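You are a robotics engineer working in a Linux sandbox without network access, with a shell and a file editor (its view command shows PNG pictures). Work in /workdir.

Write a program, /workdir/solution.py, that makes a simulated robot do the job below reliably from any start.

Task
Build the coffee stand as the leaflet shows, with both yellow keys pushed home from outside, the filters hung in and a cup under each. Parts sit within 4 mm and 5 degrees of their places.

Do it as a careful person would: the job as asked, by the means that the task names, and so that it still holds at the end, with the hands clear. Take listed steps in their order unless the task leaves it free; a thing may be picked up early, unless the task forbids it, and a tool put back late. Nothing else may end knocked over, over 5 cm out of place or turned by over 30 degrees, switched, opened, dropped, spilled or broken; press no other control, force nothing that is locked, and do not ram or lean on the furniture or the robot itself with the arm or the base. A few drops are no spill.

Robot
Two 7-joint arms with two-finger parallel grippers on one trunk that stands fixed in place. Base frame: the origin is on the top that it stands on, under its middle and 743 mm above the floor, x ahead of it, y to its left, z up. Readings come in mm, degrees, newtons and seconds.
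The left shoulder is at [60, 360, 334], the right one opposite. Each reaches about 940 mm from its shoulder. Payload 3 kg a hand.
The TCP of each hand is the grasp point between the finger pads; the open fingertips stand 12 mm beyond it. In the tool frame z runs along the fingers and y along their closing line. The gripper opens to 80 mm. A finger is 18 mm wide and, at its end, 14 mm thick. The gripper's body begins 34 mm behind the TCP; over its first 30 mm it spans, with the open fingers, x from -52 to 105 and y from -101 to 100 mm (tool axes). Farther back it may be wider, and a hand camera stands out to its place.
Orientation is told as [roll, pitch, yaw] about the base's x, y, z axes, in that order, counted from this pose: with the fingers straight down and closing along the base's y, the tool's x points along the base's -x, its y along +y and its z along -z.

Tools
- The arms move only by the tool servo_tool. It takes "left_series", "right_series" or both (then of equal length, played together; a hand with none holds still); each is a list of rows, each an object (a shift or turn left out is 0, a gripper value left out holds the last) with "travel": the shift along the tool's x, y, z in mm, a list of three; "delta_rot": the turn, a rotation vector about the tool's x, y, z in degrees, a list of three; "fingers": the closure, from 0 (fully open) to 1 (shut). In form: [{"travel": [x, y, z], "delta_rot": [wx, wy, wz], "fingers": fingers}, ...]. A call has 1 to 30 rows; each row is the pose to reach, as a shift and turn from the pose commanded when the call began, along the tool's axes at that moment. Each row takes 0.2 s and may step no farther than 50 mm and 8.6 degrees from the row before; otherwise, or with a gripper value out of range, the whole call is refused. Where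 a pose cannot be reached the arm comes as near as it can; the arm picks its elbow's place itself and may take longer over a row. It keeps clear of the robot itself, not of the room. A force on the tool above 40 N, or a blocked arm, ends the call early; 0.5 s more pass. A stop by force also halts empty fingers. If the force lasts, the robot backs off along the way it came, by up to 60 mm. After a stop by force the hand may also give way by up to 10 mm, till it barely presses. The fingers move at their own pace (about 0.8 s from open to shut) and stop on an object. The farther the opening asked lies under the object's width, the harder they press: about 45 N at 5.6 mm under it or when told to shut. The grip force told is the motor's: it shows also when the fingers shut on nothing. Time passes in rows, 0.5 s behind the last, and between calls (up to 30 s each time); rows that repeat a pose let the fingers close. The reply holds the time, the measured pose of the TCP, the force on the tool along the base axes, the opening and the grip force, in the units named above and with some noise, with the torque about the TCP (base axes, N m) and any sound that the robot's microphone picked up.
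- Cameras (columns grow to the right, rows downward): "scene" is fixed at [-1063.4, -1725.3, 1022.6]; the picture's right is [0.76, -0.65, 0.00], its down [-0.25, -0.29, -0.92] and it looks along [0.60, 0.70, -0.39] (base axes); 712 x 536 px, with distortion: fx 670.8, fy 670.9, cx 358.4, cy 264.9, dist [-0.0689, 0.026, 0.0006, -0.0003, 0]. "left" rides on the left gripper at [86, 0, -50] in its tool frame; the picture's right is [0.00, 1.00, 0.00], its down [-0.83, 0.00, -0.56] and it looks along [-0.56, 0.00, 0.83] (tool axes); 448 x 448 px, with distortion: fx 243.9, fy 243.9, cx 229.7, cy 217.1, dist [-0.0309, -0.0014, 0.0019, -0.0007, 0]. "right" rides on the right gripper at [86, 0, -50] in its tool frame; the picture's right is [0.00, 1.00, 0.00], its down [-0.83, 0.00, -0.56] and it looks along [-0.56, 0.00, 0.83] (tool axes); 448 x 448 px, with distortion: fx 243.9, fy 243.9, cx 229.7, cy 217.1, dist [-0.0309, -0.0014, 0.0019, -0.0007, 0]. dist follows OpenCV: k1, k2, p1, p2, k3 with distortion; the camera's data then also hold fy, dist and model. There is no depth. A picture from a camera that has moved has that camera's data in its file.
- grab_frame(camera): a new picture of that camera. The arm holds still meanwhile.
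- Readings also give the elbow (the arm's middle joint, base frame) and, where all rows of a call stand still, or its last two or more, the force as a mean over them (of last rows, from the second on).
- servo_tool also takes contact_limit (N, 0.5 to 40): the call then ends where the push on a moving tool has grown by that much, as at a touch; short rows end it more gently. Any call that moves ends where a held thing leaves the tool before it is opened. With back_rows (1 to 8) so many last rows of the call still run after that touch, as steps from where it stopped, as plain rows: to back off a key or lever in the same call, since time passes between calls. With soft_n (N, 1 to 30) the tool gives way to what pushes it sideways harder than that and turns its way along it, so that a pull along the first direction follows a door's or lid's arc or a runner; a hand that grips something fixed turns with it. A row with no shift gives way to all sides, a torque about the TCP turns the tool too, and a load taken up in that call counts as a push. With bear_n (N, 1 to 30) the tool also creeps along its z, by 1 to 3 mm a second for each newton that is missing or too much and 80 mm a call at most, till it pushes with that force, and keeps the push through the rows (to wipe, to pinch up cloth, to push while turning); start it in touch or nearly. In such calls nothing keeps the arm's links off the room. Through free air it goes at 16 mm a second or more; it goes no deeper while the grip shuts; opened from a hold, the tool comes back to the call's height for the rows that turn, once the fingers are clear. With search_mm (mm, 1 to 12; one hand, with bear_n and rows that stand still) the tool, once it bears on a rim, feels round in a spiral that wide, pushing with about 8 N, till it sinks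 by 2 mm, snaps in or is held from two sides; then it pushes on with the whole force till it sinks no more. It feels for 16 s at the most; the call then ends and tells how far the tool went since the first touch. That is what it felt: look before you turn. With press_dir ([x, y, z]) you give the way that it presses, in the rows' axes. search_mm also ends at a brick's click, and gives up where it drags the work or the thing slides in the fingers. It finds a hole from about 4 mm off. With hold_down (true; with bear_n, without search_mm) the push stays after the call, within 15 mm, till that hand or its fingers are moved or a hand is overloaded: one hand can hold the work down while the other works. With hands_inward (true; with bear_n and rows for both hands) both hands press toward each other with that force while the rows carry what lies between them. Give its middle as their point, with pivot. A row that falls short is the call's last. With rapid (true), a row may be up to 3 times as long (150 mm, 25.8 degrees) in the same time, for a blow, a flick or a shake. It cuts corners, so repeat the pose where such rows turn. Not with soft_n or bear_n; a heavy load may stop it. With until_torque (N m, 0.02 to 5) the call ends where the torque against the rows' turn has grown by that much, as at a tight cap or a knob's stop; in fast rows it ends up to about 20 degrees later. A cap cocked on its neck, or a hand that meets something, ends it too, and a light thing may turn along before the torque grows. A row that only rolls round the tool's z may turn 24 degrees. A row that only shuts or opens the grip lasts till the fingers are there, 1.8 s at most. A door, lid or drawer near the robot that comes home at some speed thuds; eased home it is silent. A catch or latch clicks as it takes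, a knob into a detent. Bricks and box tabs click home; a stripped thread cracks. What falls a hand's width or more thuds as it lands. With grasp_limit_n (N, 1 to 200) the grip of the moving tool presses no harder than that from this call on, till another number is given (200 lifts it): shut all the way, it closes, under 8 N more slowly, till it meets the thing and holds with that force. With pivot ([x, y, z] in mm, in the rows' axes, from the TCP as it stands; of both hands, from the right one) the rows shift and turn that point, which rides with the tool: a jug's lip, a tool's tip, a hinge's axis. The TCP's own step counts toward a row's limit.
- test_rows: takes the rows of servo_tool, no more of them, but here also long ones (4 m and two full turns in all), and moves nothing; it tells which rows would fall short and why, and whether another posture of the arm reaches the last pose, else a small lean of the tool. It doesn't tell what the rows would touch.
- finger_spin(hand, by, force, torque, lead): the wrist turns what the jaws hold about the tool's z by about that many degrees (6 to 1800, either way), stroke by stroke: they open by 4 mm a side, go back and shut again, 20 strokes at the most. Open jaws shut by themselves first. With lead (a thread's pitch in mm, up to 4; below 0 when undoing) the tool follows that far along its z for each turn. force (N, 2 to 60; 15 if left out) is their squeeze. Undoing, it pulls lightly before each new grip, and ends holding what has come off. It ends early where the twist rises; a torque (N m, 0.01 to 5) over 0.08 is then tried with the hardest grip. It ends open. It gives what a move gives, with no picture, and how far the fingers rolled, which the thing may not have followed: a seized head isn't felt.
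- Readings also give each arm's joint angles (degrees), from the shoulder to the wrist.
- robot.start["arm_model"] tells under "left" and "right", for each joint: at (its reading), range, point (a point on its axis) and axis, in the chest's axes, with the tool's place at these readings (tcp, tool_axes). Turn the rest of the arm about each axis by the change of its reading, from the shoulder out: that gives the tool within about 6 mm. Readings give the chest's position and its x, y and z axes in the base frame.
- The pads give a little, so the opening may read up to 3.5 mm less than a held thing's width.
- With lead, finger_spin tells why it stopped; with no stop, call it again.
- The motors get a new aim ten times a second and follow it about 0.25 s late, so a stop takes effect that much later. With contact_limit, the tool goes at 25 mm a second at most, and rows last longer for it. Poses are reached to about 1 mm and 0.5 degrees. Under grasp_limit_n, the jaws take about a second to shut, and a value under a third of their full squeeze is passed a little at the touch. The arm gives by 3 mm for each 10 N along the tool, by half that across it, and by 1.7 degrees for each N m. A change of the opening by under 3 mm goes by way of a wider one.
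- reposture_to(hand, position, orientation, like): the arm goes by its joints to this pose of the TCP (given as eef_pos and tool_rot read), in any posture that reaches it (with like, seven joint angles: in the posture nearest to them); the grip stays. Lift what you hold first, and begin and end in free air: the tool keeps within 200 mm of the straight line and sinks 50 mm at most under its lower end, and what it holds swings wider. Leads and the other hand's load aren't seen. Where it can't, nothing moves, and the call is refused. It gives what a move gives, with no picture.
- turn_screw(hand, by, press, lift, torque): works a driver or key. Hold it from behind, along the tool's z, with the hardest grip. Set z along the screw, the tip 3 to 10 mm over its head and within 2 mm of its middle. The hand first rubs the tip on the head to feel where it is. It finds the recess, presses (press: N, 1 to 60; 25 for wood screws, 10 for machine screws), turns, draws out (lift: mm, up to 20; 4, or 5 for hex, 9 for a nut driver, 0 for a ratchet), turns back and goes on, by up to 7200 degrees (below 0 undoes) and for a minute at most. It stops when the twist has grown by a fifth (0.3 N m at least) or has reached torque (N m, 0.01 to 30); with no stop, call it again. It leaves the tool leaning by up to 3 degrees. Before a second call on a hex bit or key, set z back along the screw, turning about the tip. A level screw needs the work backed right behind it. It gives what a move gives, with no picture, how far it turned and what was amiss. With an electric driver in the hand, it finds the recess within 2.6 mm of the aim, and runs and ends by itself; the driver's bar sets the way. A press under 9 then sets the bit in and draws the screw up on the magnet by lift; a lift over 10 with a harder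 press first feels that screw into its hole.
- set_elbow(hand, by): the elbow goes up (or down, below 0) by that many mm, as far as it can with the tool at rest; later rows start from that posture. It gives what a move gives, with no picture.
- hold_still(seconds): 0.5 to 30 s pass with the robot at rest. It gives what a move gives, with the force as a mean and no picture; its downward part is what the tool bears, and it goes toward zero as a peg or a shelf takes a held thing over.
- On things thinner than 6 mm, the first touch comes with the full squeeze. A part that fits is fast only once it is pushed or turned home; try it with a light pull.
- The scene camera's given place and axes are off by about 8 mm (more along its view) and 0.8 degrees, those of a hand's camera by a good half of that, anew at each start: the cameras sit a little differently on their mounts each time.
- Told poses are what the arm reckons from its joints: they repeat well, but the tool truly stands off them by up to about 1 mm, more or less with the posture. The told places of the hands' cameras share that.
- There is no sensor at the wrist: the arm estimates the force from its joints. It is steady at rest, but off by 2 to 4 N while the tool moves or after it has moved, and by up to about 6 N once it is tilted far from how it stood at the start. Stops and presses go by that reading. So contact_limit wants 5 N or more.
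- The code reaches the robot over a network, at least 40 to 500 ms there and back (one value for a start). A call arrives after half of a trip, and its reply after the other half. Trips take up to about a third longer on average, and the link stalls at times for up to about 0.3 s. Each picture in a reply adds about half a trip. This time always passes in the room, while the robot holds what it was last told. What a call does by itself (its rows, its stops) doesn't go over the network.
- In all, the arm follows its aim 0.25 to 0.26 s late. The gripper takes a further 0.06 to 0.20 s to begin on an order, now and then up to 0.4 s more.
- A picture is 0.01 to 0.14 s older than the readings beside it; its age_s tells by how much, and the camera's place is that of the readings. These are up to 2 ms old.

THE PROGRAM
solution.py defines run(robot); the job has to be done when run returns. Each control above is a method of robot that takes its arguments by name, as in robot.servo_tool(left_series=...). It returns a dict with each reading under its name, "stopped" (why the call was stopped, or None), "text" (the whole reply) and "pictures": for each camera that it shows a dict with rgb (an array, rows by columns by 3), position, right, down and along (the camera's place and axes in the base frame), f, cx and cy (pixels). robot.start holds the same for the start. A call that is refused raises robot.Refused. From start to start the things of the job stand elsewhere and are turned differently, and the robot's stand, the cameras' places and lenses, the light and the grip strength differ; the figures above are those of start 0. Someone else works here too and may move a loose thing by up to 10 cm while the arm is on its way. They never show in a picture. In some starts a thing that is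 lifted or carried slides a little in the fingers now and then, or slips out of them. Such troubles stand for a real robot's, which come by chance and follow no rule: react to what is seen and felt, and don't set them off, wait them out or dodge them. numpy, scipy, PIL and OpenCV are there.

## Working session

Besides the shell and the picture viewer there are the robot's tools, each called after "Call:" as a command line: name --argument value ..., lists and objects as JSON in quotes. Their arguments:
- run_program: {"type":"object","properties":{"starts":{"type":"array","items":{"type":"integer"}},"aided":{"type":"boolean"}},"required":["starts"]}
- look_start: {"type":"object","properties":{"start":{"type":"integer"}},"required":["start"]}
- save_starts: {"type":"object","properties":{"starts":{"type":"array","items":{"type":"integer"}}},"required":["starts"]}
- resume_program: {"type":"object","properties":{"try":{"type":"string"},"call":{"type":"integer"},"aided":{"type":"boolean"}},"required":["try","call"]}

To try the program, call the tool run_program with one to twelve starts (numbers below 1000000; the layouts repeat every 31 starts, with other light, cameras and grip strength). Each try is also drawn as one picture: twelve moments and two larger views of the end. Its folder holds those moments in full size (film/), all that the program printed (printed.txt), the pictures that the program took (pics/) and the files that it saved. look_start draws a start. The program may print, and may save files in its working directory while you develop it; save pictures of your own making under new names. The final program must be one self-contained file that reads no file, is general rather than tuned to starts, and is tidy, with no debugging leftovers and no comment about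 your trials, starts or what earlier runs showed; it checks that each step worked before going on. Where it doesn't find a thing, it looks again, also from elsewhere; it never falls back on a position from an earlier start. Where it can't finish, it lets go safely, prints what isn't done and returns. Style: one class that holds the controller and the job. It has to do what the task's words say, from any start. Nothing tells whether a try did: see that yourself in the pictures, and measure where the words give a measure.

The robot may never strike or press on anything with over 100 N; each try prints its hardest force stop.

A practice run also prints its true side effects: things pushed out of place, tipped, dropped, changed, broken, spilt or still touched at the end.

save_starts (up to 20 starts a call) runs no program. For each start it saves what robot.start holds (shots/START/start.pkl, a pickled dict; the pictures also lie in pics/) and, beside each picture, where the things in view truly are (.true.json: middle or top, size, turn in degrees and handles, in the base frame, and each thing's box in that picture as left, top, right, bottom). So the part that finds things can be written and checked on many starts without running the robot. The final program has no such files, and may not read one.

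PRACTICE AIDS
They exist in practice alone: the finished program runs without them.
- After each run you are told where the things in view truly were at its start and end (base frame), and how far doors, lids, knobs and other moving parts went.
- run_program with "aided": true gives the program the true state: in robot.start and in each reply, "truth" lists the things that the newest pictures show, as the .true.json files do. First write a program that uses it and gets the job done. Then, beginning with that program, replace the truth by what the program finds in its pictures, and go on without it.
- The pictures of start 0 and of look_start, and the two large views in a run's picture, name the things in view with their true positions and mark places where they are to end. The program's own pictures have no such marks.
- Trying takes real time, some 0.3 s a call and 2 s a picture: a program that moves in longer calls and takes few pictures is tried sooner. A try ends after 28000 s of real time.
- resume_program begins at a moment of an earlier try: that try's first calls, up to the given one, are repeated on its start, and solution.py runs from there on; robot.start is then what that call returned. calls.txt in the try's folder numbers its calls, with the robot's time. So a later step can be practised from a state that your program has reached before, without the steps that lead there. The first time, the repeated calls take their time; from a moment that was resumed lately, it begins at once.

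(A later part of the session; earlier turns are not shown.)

View /workdir/v/m.png

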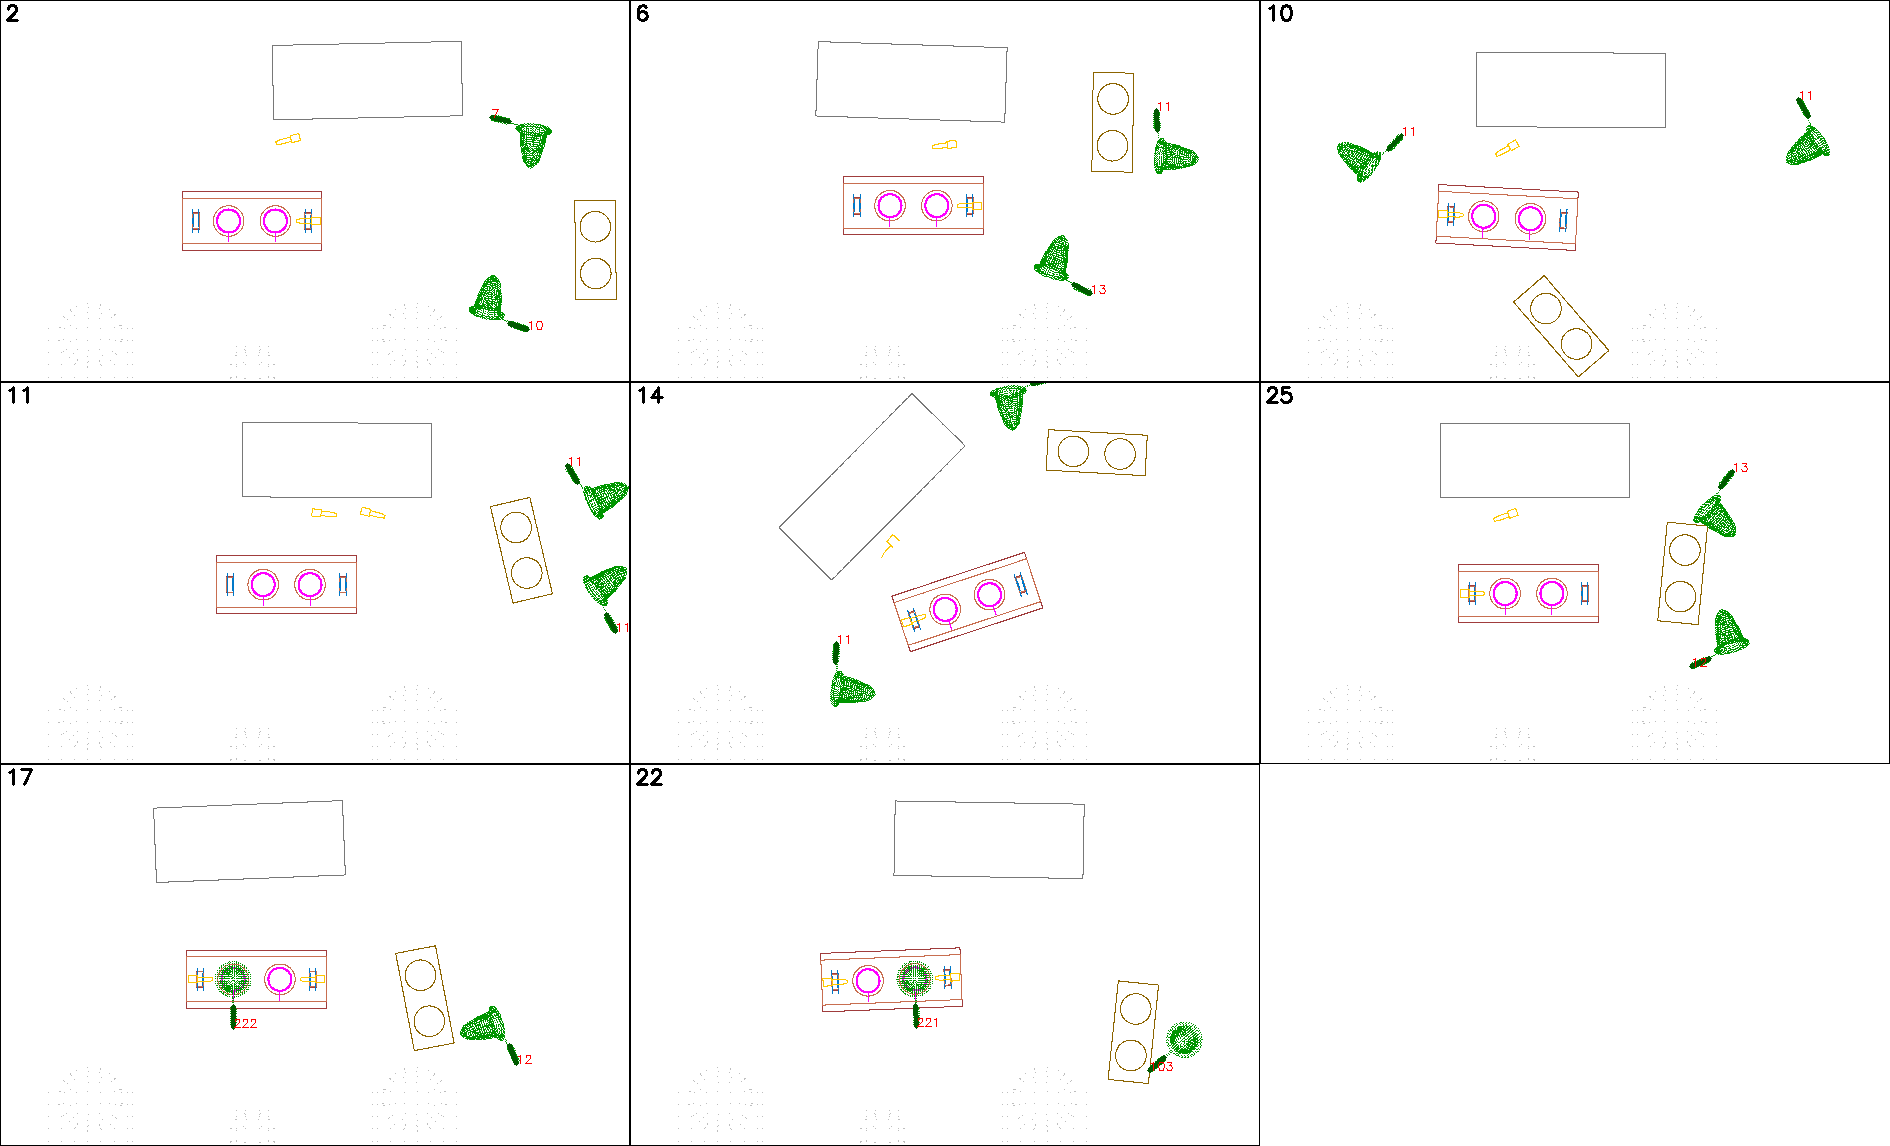

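```bash
cd /workdir; ls; wc -l src/*
```

```text
__pycache__
_sol.py
all5.sh
build.py
data.py
dev.py
devhook.py
diag.py
dry.py
e1.py
e2.py
e3.py
e4.py
geo.py
kin.py
lib0.py
meas.py
mkfull.py
mont.py
par.sh
pics
plan2d.py
pr.sh
resume.txt
runs
shots
shots.py
solution.py
src
start0
sv
t1.py
t10.py
t11.py
t12.py
t13.py
t14.py
t15.py
t16.py
t17.py
t2.py
t3.py
t4.py
t5.py
t6.py
t7.py
t8.py
t9.py
tab.py
v
   78 src/00_head.py
  277 src/10_shapes.py
   91 src/15_grasps.py
   69 src/20_class.py
  226 src/30_fit.py
  234 src/40_find.py
  157 src/50_arm.py
  294 src/60_plan.py
   69 src/70_move.py
   78 src/80_look.py
  141 src/85_hands.py
   77 src/90_job.py
 1791 total
```

```bash
cd /workdir; cat src/00_head.py src/10_shapes.py src/15_grasps.py src/20_class.py
```

```text
"""Builds the two-cup coffee stand: uprights, cups, filter board, keys, filters.

The parts are found with the hand cameras by fitting their shapes to the pictures. Grasps and
paths are planned against those shapes, joints are closed by feel, and every step is checked.
Lengths are in mm, forces in N; poses are 4 x 4 matrices in the robot's base frame.
"""
import functools
import itertools
from types import SimpleNamespace as Record

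import cv2
import numpy as np
from scipy.spatial.transform import Rotation


# ---------------------------------------------------------------------------------- poses

def pose(position=(0, 0, 0), rotation=np.eye(3)):
    matrix = np.eye(4)
    matrix[:3, :3], matrix[:3, 3] = rotation, position
    return matrix


def shift(x=0.0, y=0.0, z=0.0):
    return pose((x, y, z))


def turn(axes, *degrees):
    angles = degrees if len(degrees) > 1 else degrees[0]
    return pose(rotation=Rotation.from_euler(axes, angles, degrees=True).as_matrix())


def twist(step):
    """The pose of a shift step[:3] and a rotation vector step[3:] in radians."""
    return pose(step[:3], Rotation.from_rotvec(step[3:]).as_matrix())


def inverse(matrix):
    return pose(-matrix[:3, 3] @ matrix[:3, :3], matrix[:3, :3].T)


def carry(matrix, points):
    return np.asarray(points, float) @ matrix[:3, :3].T + matrix[:3, 3]


def moved(matrix, vector):
    return pose(matrix[:3, 3] + vector, matrix[:3, :3])


def gap(first, second):
    """The distance and the angle in degrees between two poses."""
    angle = Rotation.from_matrix(first[:3, :3].T @ second[:3, :3]).magnitude()
    return np.linalg.norm(first[:3, 3] - second[:3, 3]), np.degrees(angle)


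def blend(first, second, share):
    spin = Rotation.from_matrix(first[:3, :3].T @ second[:3, :3]).as_rotvec()
    return pose(first[:3, 3] + share * (second[:3, 3] - first[:3, 3]),
                first[:3, :3] @ Rotation.from_rotvec(share * spin).as_matrix())


def heading(matrix, axis=0):
    return np.degrees(np.arctan2(matrix[1, axis], matrix[0, axis]))


def unit(vectors):
    return vectors / np.maximum(np.linalg.norm(vectors, axis=-1, keepdims=True), 1e-9)


def ramp(values, low, high):
    return np.clip((values - low) / (high - low), 0, 1)


def lattice(*axes):
    """Every combination of the values on the axes, one to a row."""
    return np.stack(np.meshgrid(*axes, indexing='ij'), -1).reshape(-1, len(axes)).astype(float)


# --------------------------------------------------------------------------------- shapes

def box(low, high, frame=np.eye(4)):
    low, high = np.minimum(low, high), np.maximum(low, high)
    return Record(frame=frame @ pose((low + high) / 2), half=(high - low) / 2, profile=None)


def shell(profile, half, frame=np.eye(4)):
    """All within `half` of a line of (radius, height) points that is spun about z."""
    return Record(frame=frame, half=half, profile=np.array(profile, float))


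def solid_distance(solid, points):
    """The signed distance to a solid from points that are given one to a column."""
    local = solid.frame[:3, :3].T @ (points - solid.frame[:3, 3:])
    if solid.profile is None:
        over = np.abs(local) - solid.half[:, None]
        return np.sqrt((np.maximum(over, 0) ** 2).sum(0)) + np.minimum(over.max(0), 0)
    out, up = np.diff(solid.profile, axis=0).T[..., None]
    radius, height = np.hypot(local[0], local[1]) - solid.profile[:-1, :1], local[2] - solid.profile[:-1, 1:]
    along = np.clip((radius * out + height * up) / (out ** 2 + up ** 2), 0, 1)
    return np.sqrt(((radius - along * out) ** 2 + (height - along * up) ** 2).min(0)) - solid.half


def shape_distance(body, points):
    """The signed distance from points, given in a shape's frame, to that shape."""
    points = np.ascontiguousarray(points.T)
    distance = np.min([solid_distance(solid, points) for solid in body.solids], axis=0)
    for hole in body.holes:
        distance = np.maximum(distance, -solid_distance(hole, points))
    return distance


def corners(solid):
    signs = lattice(*[(-1, 1)] * 3)
    if solid.profile is None:
        return carry(solid.frame, signs * solid.half)
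    radius, heights = solid.profile[:, 0].max(), solid.profile[:, 1]
    half = np.array([radius, radius, np.ptp(heights) / 2]) + solid.half
    return carry(solid.frame, signs * half + [0, 0, (heights.min() + heights.max()) / 2])


def ring(x, radius, z):
    angles = np.linspace(0, 2 * np.pi, 49)
    return np.c_[x + radius * np.cos(angles), radius * np.sin(angles), np.full(49, z)]


def frame_line(x, half_x, half_y, z):
    return [(x + a * half_x, b * half_y, z) for a, b in ((1, 1), (-1, 1), (-1, -1), (1, -1), (1, 1))]


def resample(line, step):
    """Evenly spaced points on a line through corners, and its direction at each."""
    line = np.array(line, float)
    reach = np.r_[0, np.cumsum(np.linalg.norm(np.diff(line, axis=0), axis=1))]
    places = np.arange(step / 2, reach[-1], step)
    piece = np.searchsorted(reach, places) - 1
    directions = unit(np.diff(line, axis=0))[piece]
    return line[piece] + directions * (places - reach[piece])[:, None], directions


def shape(solids, holes=(), lines=(), tubes=(), spun=None):
    """A body with what pictures show of it: sharp edges, round bars and a profile spun about z."""
    hull = np.vstack([corners(solid) for solid in solids])
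    samples = [(*resample(line, 0.5), 0) for line in lines]
    samples += [(*resample(line, 0.5), side * radius) for line, radius in tubes for side in (-1, 1)]
    samples = samples or [(hull, hull, 0)]
    return Record(solids=solids, holes=holes, low=hull.min(0), high=hull.max(0),
                  points=np.vstack([s[0] for s in samples]),
                  directions=np.vstack([s[1] for s in samples]),
                  radii=np.vstack([np.full((len(s[0]), 1), s[2]) for s in samples]),
                  spun=spun and resample(spun, 0.5))


def outline(body, eye):
    """Points and directions of a shape's edges as seen from an eye in the shape's frame."""
    points = [body.points + body.radii * unit(np.cross(body.directions, body.points - eye))]
    directions = [body.directions]
    if body.spun:
        profile, slope = body.spun
        cosine = (profile[:, 0] - slope[:, 0] / slope[:, 1] * (profile[:, 1] - eye[2])) / np.hypot(*eye[:2])
        seen = np.abs(cosine) < 0.9
        for side in (-1, 1):
            angle = np.arctan2(eye[1], eye[0]) + side * np.arccos(cosine[seen])
            around = np.c_[np.cos(angle), np.sin(angle), np.ones(len(angle))]
            points.append(around * profile[seen][:, [0, 0, 1]])
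            directions.append(around * slope[seen][:, [0, 0, 1]])
    return np.vstack(points), np.vstack(directions)


SIDES = (-1, 1)
MORTISE_X, SEAT_X = 125.0, 52.0         # from the stand's middle to an upright and to a cup
BASE_TOP, SEAT_Z, TENON = 30.0, 27.0, 20.0
SHOULDER_Z, BOARD_TOP = 200.0, 214.0    # the filter board's underside and top in the stand
ALONG_X = turn('y', 90)                 # spins a profile about x instead of z
SHEET = turn('y', -58)                  # the leaflet's face: x up the sheet, z out of it
BAG = [(30.8, -1), (29, -15), (26.5, -35), (21, -55), (17.3, -70), (10.7, -79), (3, -85.3)]
BASE_RIM = resample(frame_line(0, 155, 65, 7), 10)[0]
GRIP_X, GRIP_Z, GRIP_RADIUS = (60.0, 106.0), 8.7, 6.9   # the green grip of a filter


def base_shape():
    mortises = [box((s * MORTISE_X - 7.5, -18.5, 9), (s * MORTISE_X + 7.5, 18.5, 40)) for s in SIDES]
    seats = [shell([(0, SEAT_Z + 5), (26, SEAT_Z + 5)], 5, shift(s * SEAT_X)) for s in SIDES]
    lines = [frame_line(0, 155, 65, BASE_TOP)]
    lines += [frame_line(s * MORTISE_X, 7.5, 18.5, BASE_TOP) for s in SIDES]
    return shape([box((-155, -65, 0), (155, 65, BASE_TOP))], mortises + seats, lines)


def board_shape():
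    holes = [box((s * MORTISE_X - 7.5, -16.5, -9), (s * MORTISE_X + 7.5, 16.5, 23)) for s in SIDES]
    holes += [shell([(0, -9), (0, 23)], 34, shift(s * SEAT_X)) for s in SIDES]
    lines = [frame_line(0, 155, 50, 14)] + [ring(s * SEAT_X, 34, 14) for s in SIDES]
    lines += [frame_line(s * MORTISE_X, 7.5, 16.5, 14) for s in SIDES]
    return shape([box((-155, -50, 0), (155, 50, 14))], holes, lines)


def upright_shape():
    """Lying flat, x runs from its foot to its head, and z through its thickness."""
    solids = [box((0, -18, -7), (20, 18, 7)), box((20, -25, -7), (190, 25, 7)),
              box((190, -16, -7), (228, 16, 7))]
    half = [(3, 18), (20, 18), (20, 25), (190, 25), (190, 16), (222, 16)]
    lines = [[(x, s * y, z) for x, y in half] for s in SIDES for z in (-7, 7)]
    lines += [frame_line(209, 5, 5.5, z) for z in (-7, 7)]
    lines += [[(x, -14, s * z), (x, 14, s * z)] for x, z in ((0, 6), (228, 5.5)) for s in SIDES]
    return shape(solids, [box((204, -5.5, -9), (214, 5.5, 9))], lines)


def key_shape():
    """The origin lies under the head's front; x runs along the shank to the tip."""
    solids = [box((-20, -8, 0), (0, 8, 22)), box((0, -5, 0), (24, 5, 9)), box((24, -4, 0), (34, 4, 7))]
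    lines = [frame_line(-10, 10, 8, 22), [(34, -3, 6), (34, 3, 6)]]
    lines += [[(1, s * 5, 9), (24, s * 5, 9), (34, s * 3, 6)] for s in SIDES]
    lines += [[(x, s * 8, 3), (x, s * 8, 20)] for x in (-20, 0) for s in SIDES]
    return shape(solids, (), lines)


def cup_shape():
    """The handle points along x."""
    handle = [(29, 0, 49), (43, 0, 47.5), (46.5, 0, 42.5), (46.5, 0, 27), (41, 0, 20.5), (29, 0, 17)]
    solids = [shell([(0, 1.5), (24, 1.5), (26.2, 4), (26.2, 56.3)], 1.5), box((27, -2.5, 16), (48.5, 2.5, 50))]
    tubes = [(ring(0, 26.7, 56.3), 1.5), (handle, 2.8)]
    return shape(solids, (), [ring(0, 26, 1.5), ring(0, 24.3, 5)], tubes, [(27.7, 8), (27.7, 52)])


def filter_shape():
    """The origin is the middle of the rim's underside; the handle points along x."""
    near, far = GRIP_X
    solids = [shell([(r - 1.5, z + 0.5) for r, z in BAG] + [(0, -84)], 1.5),
              shell([(32, 2.5), (37.5, 2.5)], 2.5),
              shell([(0, 41), (0, near)], 1.5, shift(z=5) @ ALONG_X),
              shell([(0, near + 7.5), (0, far - 7)], GRIP_RADIUS, shift(z=GRIP_Z) @ ALONG_X)]
    tubes = [(ring(0, 37.5, 2.5), 2.5), (ring(0, 32, 2.5), 2.5),
             ([(near + 3, 0, GRIP_Z), (far - 5, 0, GRIP_Z)], GRIP_RADIUS)]
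    tubes += [([(x, -2 * y, GRIP_Z - 2 * z), (x, 2 * y, GRIP_Z + 2 * z)], 6.5)
              for x in (near + 6.5, far - 6.5) for y, z in ((1, 0), (0, 1))]
    return shape(solids, (), (), tubes, BAG)


def rack_shape():
    solids = [box((-110, -45, 88), (110, 45, 100)), box((-110, -50, 0), (110, 50, 12))]
    solids += [box((s * 110, -45, 0), (s * 98, 45, 100)) for s in SIDES]
    holes = [shell([(0, 80), (0, 110)], 34, shift(s * SEAT_X)) for s in SIDES]
    lines = [frame_line(0, 110, 45, 100)] + [ring(s * SEAT_X, 34, 100) for s in SIDES]
    return shape(solids, holes, lines)


def leaflet_shape():
    """The origin is the middle of the sheet's lower edge; x points away from the reader."""
    solids = [box((0, -212, -8), (313, 212, 0), SHEET), box((0, -212, 0), (200, 212, 6)),
              box((25, -212, 0), (200, 212, 35)), box((95, -212, 0), (200, 212, 145))]
    return shape(solids, (), [carry(SHEET, frame_line(156, 156, 210, 0))])


def trunk_shape():
    """What stands fixed on the table: the camera mast and the feet of both arms."""
    solids = [shell([(0, 0), (0, 55)], 52, shift(-25)), box((-140, -35, 55), (32, 35, 105)),
              shell([(0, 90), (0, 900)], 26, shift(-5) @ turn('y', -9))]
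    for side in SIDES:
        solids += [box((-102, side * 266, 0), (70, side * 454, 80)),
                   shell([(0, 0), (0, 85)], 72, shift(56, side * 360)),
                   shell([(0, 100), (0, 330)], 60, shift(60, side * 360))]
    return shape(solids)


def hand_solids(opening):
    """The gripper with its camera, in the tool frame."""
    solids = [box((-20, -103, -100), (20, 103, -34)), box((-53, -17, -83), (-20, 17, -44)),
              box((-13, -14, -26), (13, 14, 2), shift(86, 0, -50) @ turn('y', -34)),
              box((0, -5, -5), (65, 5, 5), shift(25, 0, -98) @ turn('y', -24))]
    for side in SIDES:
        face = side * opening / 2
        solids += [box((-9, face, -5), (9, face + side * 14, 12)),
                   box((-9.5, face + side * 9, -14), (9.5, face + side * 20, -5)),
                   box((-10.5, face + side * 14, -34), (10.5, face + side * 27, -14))]
    return solids


def surface(body, step):
    """Points about `step` apart on a shape's surface."""
    points = lattice(*[np.linspace(low, high, int((high - low) / step) + 2) for low, high in zip(body.low, body.high)])
    points = points[np.abs(shape_distance(body, points)) < 0.6 * step]
    for _ in range(2):
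        slope = [shape_distance(body, points + d) - shape_distance(body, points - d) for d in 0.1 * np.eye(3)]
        points = points - unit(np.transpose(slope)) * shape_distance(body, points)[:, None]
    return points


@functools.cache
def hand_balls(opening):
    """The hand up to the wrist as points in the tool frame, with the room that each needs."""
    balls = [(x, y, -88, 17) for x in (-17, 17) for y in (-30, 0, 30)]
    balls += [(0, 0, z, 48) for z in (-145, -175, -205, -235, -255)]
    balls += [(-r, s * r, z, 27) for r in (32, 50) for z in (-130, -142) for s in SIDES]
    balls += [(0, s * 55, -122, 22) for s in SIDES]
    for i, solid in enumerate(hand_solids(opening)):
        points = surface(shape([solid]), 11 if i < 4 else 6)
        balls += list(np.c_[points, np.full(len(points), 2.5 if i < 4 else 0)])
    return np.array(balls)


@functools.cache
def load_points(kind):
    return surface(SHAPES[kind], dict(key=6, cup=8, filter=8, leaflet=25, trunk=25).get(kind, 11))


def pad_edges(opening):
    """The edges of both dark finger pads, with the direction that leads off the pad."""
    edges = []
    for side in SIDES:
        inner, outer = side * (opening / 2 + 3), side * (opening / 2 + 8.5)
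        edges += [([(9, inner, 12), (9, outer, 12)], (0, 0, 1)),
                  ([(9, outer, 11), (9, outer, -4)], (0, side, 0)),
                  ([(8, outer, -5), (-8, outer, -5)], (0, side, 0)),
                  ([(-9, outer, -5), (-9, inner, -5)], (-1, 0, 0))]
    samples = [(*resample(line, 1.5), away) for line, away in edges]
    return (np.vstack([s[0] for s in samples]), np.vstack([s[1] for s in samples]),
            np.vstack([np.tile(s[2], (len(s[0]), 1)) for s in samples]))


SHAPES = dict(base=base_shape(), board=board_shape(), upright=upright_shape(), key=key_shape(),
              cup=cup_shape(), filter=filter_shape(), rack=rack_shape(), leaflet=leaflet_shape(),
              trunk=trunk_shape(),
              beyond=shape([box((765, -600, 0), (1000, 300, 1400))]),       # the post behind the table
              clutter=shape([box((140, -900, 0), (900, 600, 270))]))        # what may stand on it, unseen


def part(kind, placed):
    """A thing in the room; `seat` tells its place in the stand once it is there."""
    return Record(kind=kind, pose=placed, seat=None, in_hand=None, sure=True, cleared=False, match=0.0, seen=0)


def points_of(thing):
    return carry(thing.pose, load_points(thing.kind))


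def distance_to(things, points, reach):
    """The signed distance from each point to the nearest thing, or `reach` where that is less."""
    reach = np.broadcast_to(reach, len(points)).astype(float)
    nearest = reach.copy()
    if not len(points):
        return nearest
    points = np.ascontiguousarray(points.T)
    low, high = points.min(1) - reach.max(), points.max(1) + reach.max()
    for thing in things:
        body, spin = SHAPES[thing.kind], thing.pose[:3, :3]
        centre, half = (body.low + body.high) / 2, (body.high - body.low) / 2
        middle, extent = carry(thing.pose, centre), np.abs(spin) @ half
        if (middle + extent < low).any() or (middle - extent > high).any():
            continue
        local = spin.T @ (points - middle[:, None])
        near = np.flatnonzero((np.abs(local) - half[:, None]).max(0) < np.maximum(nearest, 0))
        if len(near):
            nearest[near] = np.minimum(nearest[near], shape_distance(body, local[:, near].T + centre))
    return nearest


# --------------------------------------------------------------------------------- grasps

DOWN = turn('y', 180)       # the tool at roll, pitch and yaw zero
UP = np.array([0, 0, 1.0])


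def grasp(frame, width, cost, opening=None, seats=True):
    """A way to hold a thing: the tool's pose in the thing's frame, and the width between the pads.

    With `seats` false, it serves only to move the thing about the table.
    """
    return Record(pose=frame, width=width, cost=cost, opening=opening or min(width + 24, 80), seats=seats, depth=28)


def from_above(x, tilts, floor=0.0):
    """Tool poses that close across x with the fingertips just over the floor, leaning along x."""
    for tilt, yaw in itertools.product(tilts, (0, 180)):
        height = floor + 1.8 + 12 * np.cos(np.radians(tilt)) + 9 * np.sin(np.radians(abs(tilt)))
        yield shift(x, 0, height) @ turn('y', tilt) @ turn('z', yaw) @ DOWN, tilt, yaw


def bridge_grasps(floor, width, tilts):
    """The fingers go into the two round holes and take the bridge between them."""
    return [grasp(turn('z', 90) @ frame, width, abs(tilt) / 40, 60) for frame, tilt, _ in from_above(0, tilts, floor)]


def upright_grasps(_):
    """A lean toward the head, with the camera toward the foot, shows the tenon best."""
    return [grasp(frame, 50 if x < 190 else 32, abs(x - 90) / 60 + abs(tilt - 32) / 60, seats=yaw == 0 and x < 150)
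            for x in (32, 60, 90, 115, 140, 165, 204, 219)
            for frame, tilt, yaw in from_above(x, (-45, -35, -20, 0, 12, 24, 34, 45), floor=-7)]


def cup_grasps(_):
    around = [grasp(turn('z', yaw) @ shift(z=42) @ turn('y', tilt) @ DOWN, 55.5, abs(tilt) / 40)
              for yaw in range(0, 360, 10) for tilt in (0, -15, 15, -30, 30)]
    by_wall = [grasp(turn('z', yaw) @ shift(0, 26.5 * side, 50) @ DOWN, 3, 1.5, 24, False)
               for yaw in range(0, 360, 15) for side in SIDES]
    return around + by_wall


def key_grasps(_):
    """Across the head, or end to end where the key only has to be moved."""
    across = [grasp(frame, 16, abs(tilt) / 40 + 0.3 * (yaw == 0), 34)
              for frame, tilt, yaw in from_above(-12, (0, -15, 15, -30, 30, -45))]
    return across + [grasp(shift(7) @ turn('z', 90) @ frame, 54, 1 + abs(tilt) / 40, 74, False)
                     for frame, tilt, _ in from_above(0, (0, -20, 20, -35, 35))]


def filter_grasps(up):
    """By the green grip from all sides that aren't far from `up`, else by the top of the ring."""
    upmost, around = np.degrees(np.arctan2(-up[1], up[2])), np.degrees(np.arctan2(up[1], up[0]))
    by_grip = [grasp(shift(x, 0, GRIP_Z) @ turn('x', upmost + roll) @ turn('y', tilt) @ turn('z', yaw) @ DOWN
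                     @ shift(z=-depth), 13.5, abs(tilt) / 60 + abs(x - 76) / 40 + depth / 8, 30)
               for x in (76, 92) for roll in (0, -7, 7, -14, 14, -22, 22, -32, 32, -45, 45) for depth in (3, 6.5)
               for tilt in (-35, -20, -10, 0, 10, 20, 35) for yaw in (0, 180)]
    by_ring = [grasp(turn('z', around + off) @ shift(44, 0, 2.5) @ turn('yz', 90, 0) @ turn('z', yaw) @ DOWN,
                     5, 2.5, 22, False) for off in range(-60, 61, 15) for yaw in (90, -90)]
    return by_grip + by_ring


GRASPS = dict(upright=upright_grasps, cup=cup_grasps, key=key_grasps, filter=filter_grasps,
              board=lambda _: bridge_grasps(0, 38, (0, -12, 12, -24, 24)),
              rack=lambda _: bridge_grasps(80, 38, (0, -15, 15, -30, 30, -42, 42)),
              base=lambda _: bridge_grasps(SEAT_Z - 1, 43, (0, -12, 12, -24, 24)))


def spot(placed, way, cost=0.0, place=None, side=None, final=False, after=None):
    """A goal: a pose and the way to it as offsets. One in the stand has a `place` and a `side` in it."""
    return Record(pose=placed, way=way, cost=cost, place=place, side=side, final=final,
                  after=placed if after is None else after)


def sides_of(kind):
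    return SIDES[:LOOKS[kind].count]


def lying(kind, turned=np.eye(4), settled=None, cost=0.0):
    """How a thing is put on the table, and how it lies `after` it is let go."""
    placed = turned @ pose(-(SHAPES[kind].low + SHAPES[kind].high) / 2)
    placed[2, 3] -= carry(placed, load_points(kind))[:, 2].min()
    if settled is None:
        return Record(pose=placed, after=placed, cost=cost)
    after = lying(kind, settled).pose
    tip = [0, 0, SHAPES[kind].low[2]]
    return Record(pose=placed, after=moved(after, (carry(placed, tip) - carry(after, tip)) * [1, 1, 0]), cost=cost)


LYING = {kind: [lying(kind)] for kind in ('upright', 'cup', 'board', 'key', 'rack')}
LYING['filter'] = [lying('filter', turn('xy', s * roll, dip), turn('xy', s * 71.4, 20), cost)
                   for roll, dip, cost in ((71.4, 20, 0), (71.4, 20, 0), (55, 12, 0.6), (40, 6, 1.2)) for s in SIDES]
HANDS = ('left', 'right')
MOUNT = pose((86, 0, -50), Rotation.from_matrix(
    [[0, -0.8268, -0.5625], [1, 0, 0], [0, -0.5625, 0.8268]]).as_matrix())   # a hand's camera
FLAT = np.array([1.0, 1, 0, 0, 0, 1])               # how a thing on a level top is free to move
HELD = np.array([1, 0.04, 1, 0.03, 1, 0.03])        # and how one between the pads is
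GRIPPED = np.array([1, 0.3, 1, 1, 1, 0.3])          # or one that is held by a round bar
FREE = np.ones(6)
REST = np.radians([0, 0, 0, 120, 0, 60, -20])       # the posture that the arms are drawn to
PARKED = np.radians([-55, -28, 0, 128, 0, 80, -20])  # an arm that waits, turned outward
EASE = np.array([0.3, 0.6, 1.0, 0.3, 0.7, 0.5, 0.1])  # how strongly each joint is drawn to it
POSTURE_SEEDS = np.radians([[0, 0, 0, 120, 0, 60, 50], [0, 0, 0, 120, 0, 60, -140],
                            [-45, 20, 60, 120, -60, 70, -45], [45, 20, -60, 120, 60, 70, -45]])
HOVER = 90.0                                        # from this far the hand comes in to a grasp
LOWERING = [HOVER * UP, 25 * UP]                    # the way on which a thing is put on the table
ASIDE = dict(key=3, cup=3, filter=3, board=3.5, upright=4, rack=6)   # the cost of putting a thing aside
DETOUR = 3.0                                        # the cost of one more move
ASKEW = (180, 160, 200, 140, 220, 25, -25, 45, -45)    # turns at which a filter may hang for a while
STEPS = ('base', 'upright', 'cup', 'board', 'key', 'filter')        # the leaflet's order
TABLE = ((-50, 850), (-830, 560))                   # the spans of x and y in which things are sought
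SURVEY = [('left', (330, 60, 450), 24, 0), ('left', (330, -30, 400), 15, 70),    # the camera's place, pitch and yaw
          ('left', (330, 300, 450), 24, 0), ('left', (300, 220, 400), 0, -80),
          ('right', (330, -170, 450), 24, 0), ('right', (300, -250, 420), 10, -80),
          ('right', (330, -430, 450), 24, 0), ('right', (400, -430, 420), 0, 0),
          ('right', (300, -380, 400), 0, 80), ('right', (480, -620, 450), 34, 0),
          ('right', (330, -660, 450), 24, 0), ('right', (150, -660, 450), 28, -70)]


def looks(count, colour, least, top=0, rest=0, band=15, yaws=(0,), freedom=FLAT):
    """How a kind of thing is found: by its colour at height `top`, lying with its origin at `rest`."""
    return Record(count=count, colour=colour, least=least, top=top, rest=rest, band=band, yaws=yaws,
                  freedom=freedom)


LOOKS = dict(base=looks(1, 'wood', 0.4, 30, yaws=range(0, 180, 3)),
             board=looks(1, 'wood', 0.4, 14, yaws=range(0, 180, 3)),
             rack=looks(1, 'tan', 0.3, 100, yaws=range(0, 180, 4)),
             leaflet=looks(1, 'white', 0.4, 3, band=25, yaws=range(0, 180, 3)),
             cup=looks(2, 'white', 0.45, 57, band=10),
             upright=looks(2, 'wood', 0.4, 14, rest=7, yaws=range(0, 180, 4)),
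             filter=looks(2, 'green', 0.55, freedom=FREE),
             key=looks(2, 'yellow', 0.6))
KEY_RESTS = [np.eye(4)] + [shift(0, 9 * s, 8) @ turn('x', 90 * s) for s in SIDES]


Setback = RuntimeError      # a step went wrong, and has to be tried anew


class CoffeeStand:
    """The controller for both arms, and the job."""
    chatty = False  #DEV
    def note(self, *a): pass  #DEV
    def checkpoint(self): pass  #DEV

    def __init__(self, robot):
        self.robot = robot
        self.state = robot.start
        self.things = [part('trunk', np.eye(4)), part('beyond', np.eye(4))]
        self.mount = {hand: MOUNT for hand in HANDS}
        self.table_tint = {}
        self.arms = {hand: self.arm_model(hand) for hand in HANDS}
        self.held = {hand: None for hand in HANDS}
        self.attempt, self.failures = None, []
        self.sited = False
        self.top = np.zeros((0, 2))     # points well within the table's top
        self.site = None                # where the base is still to go
        self.rack_home = None           # where the rack is to go back to
        self.front = np.array([-1.0, -0.01, 0])
        self.chance = np.random.default_rng(0)
```

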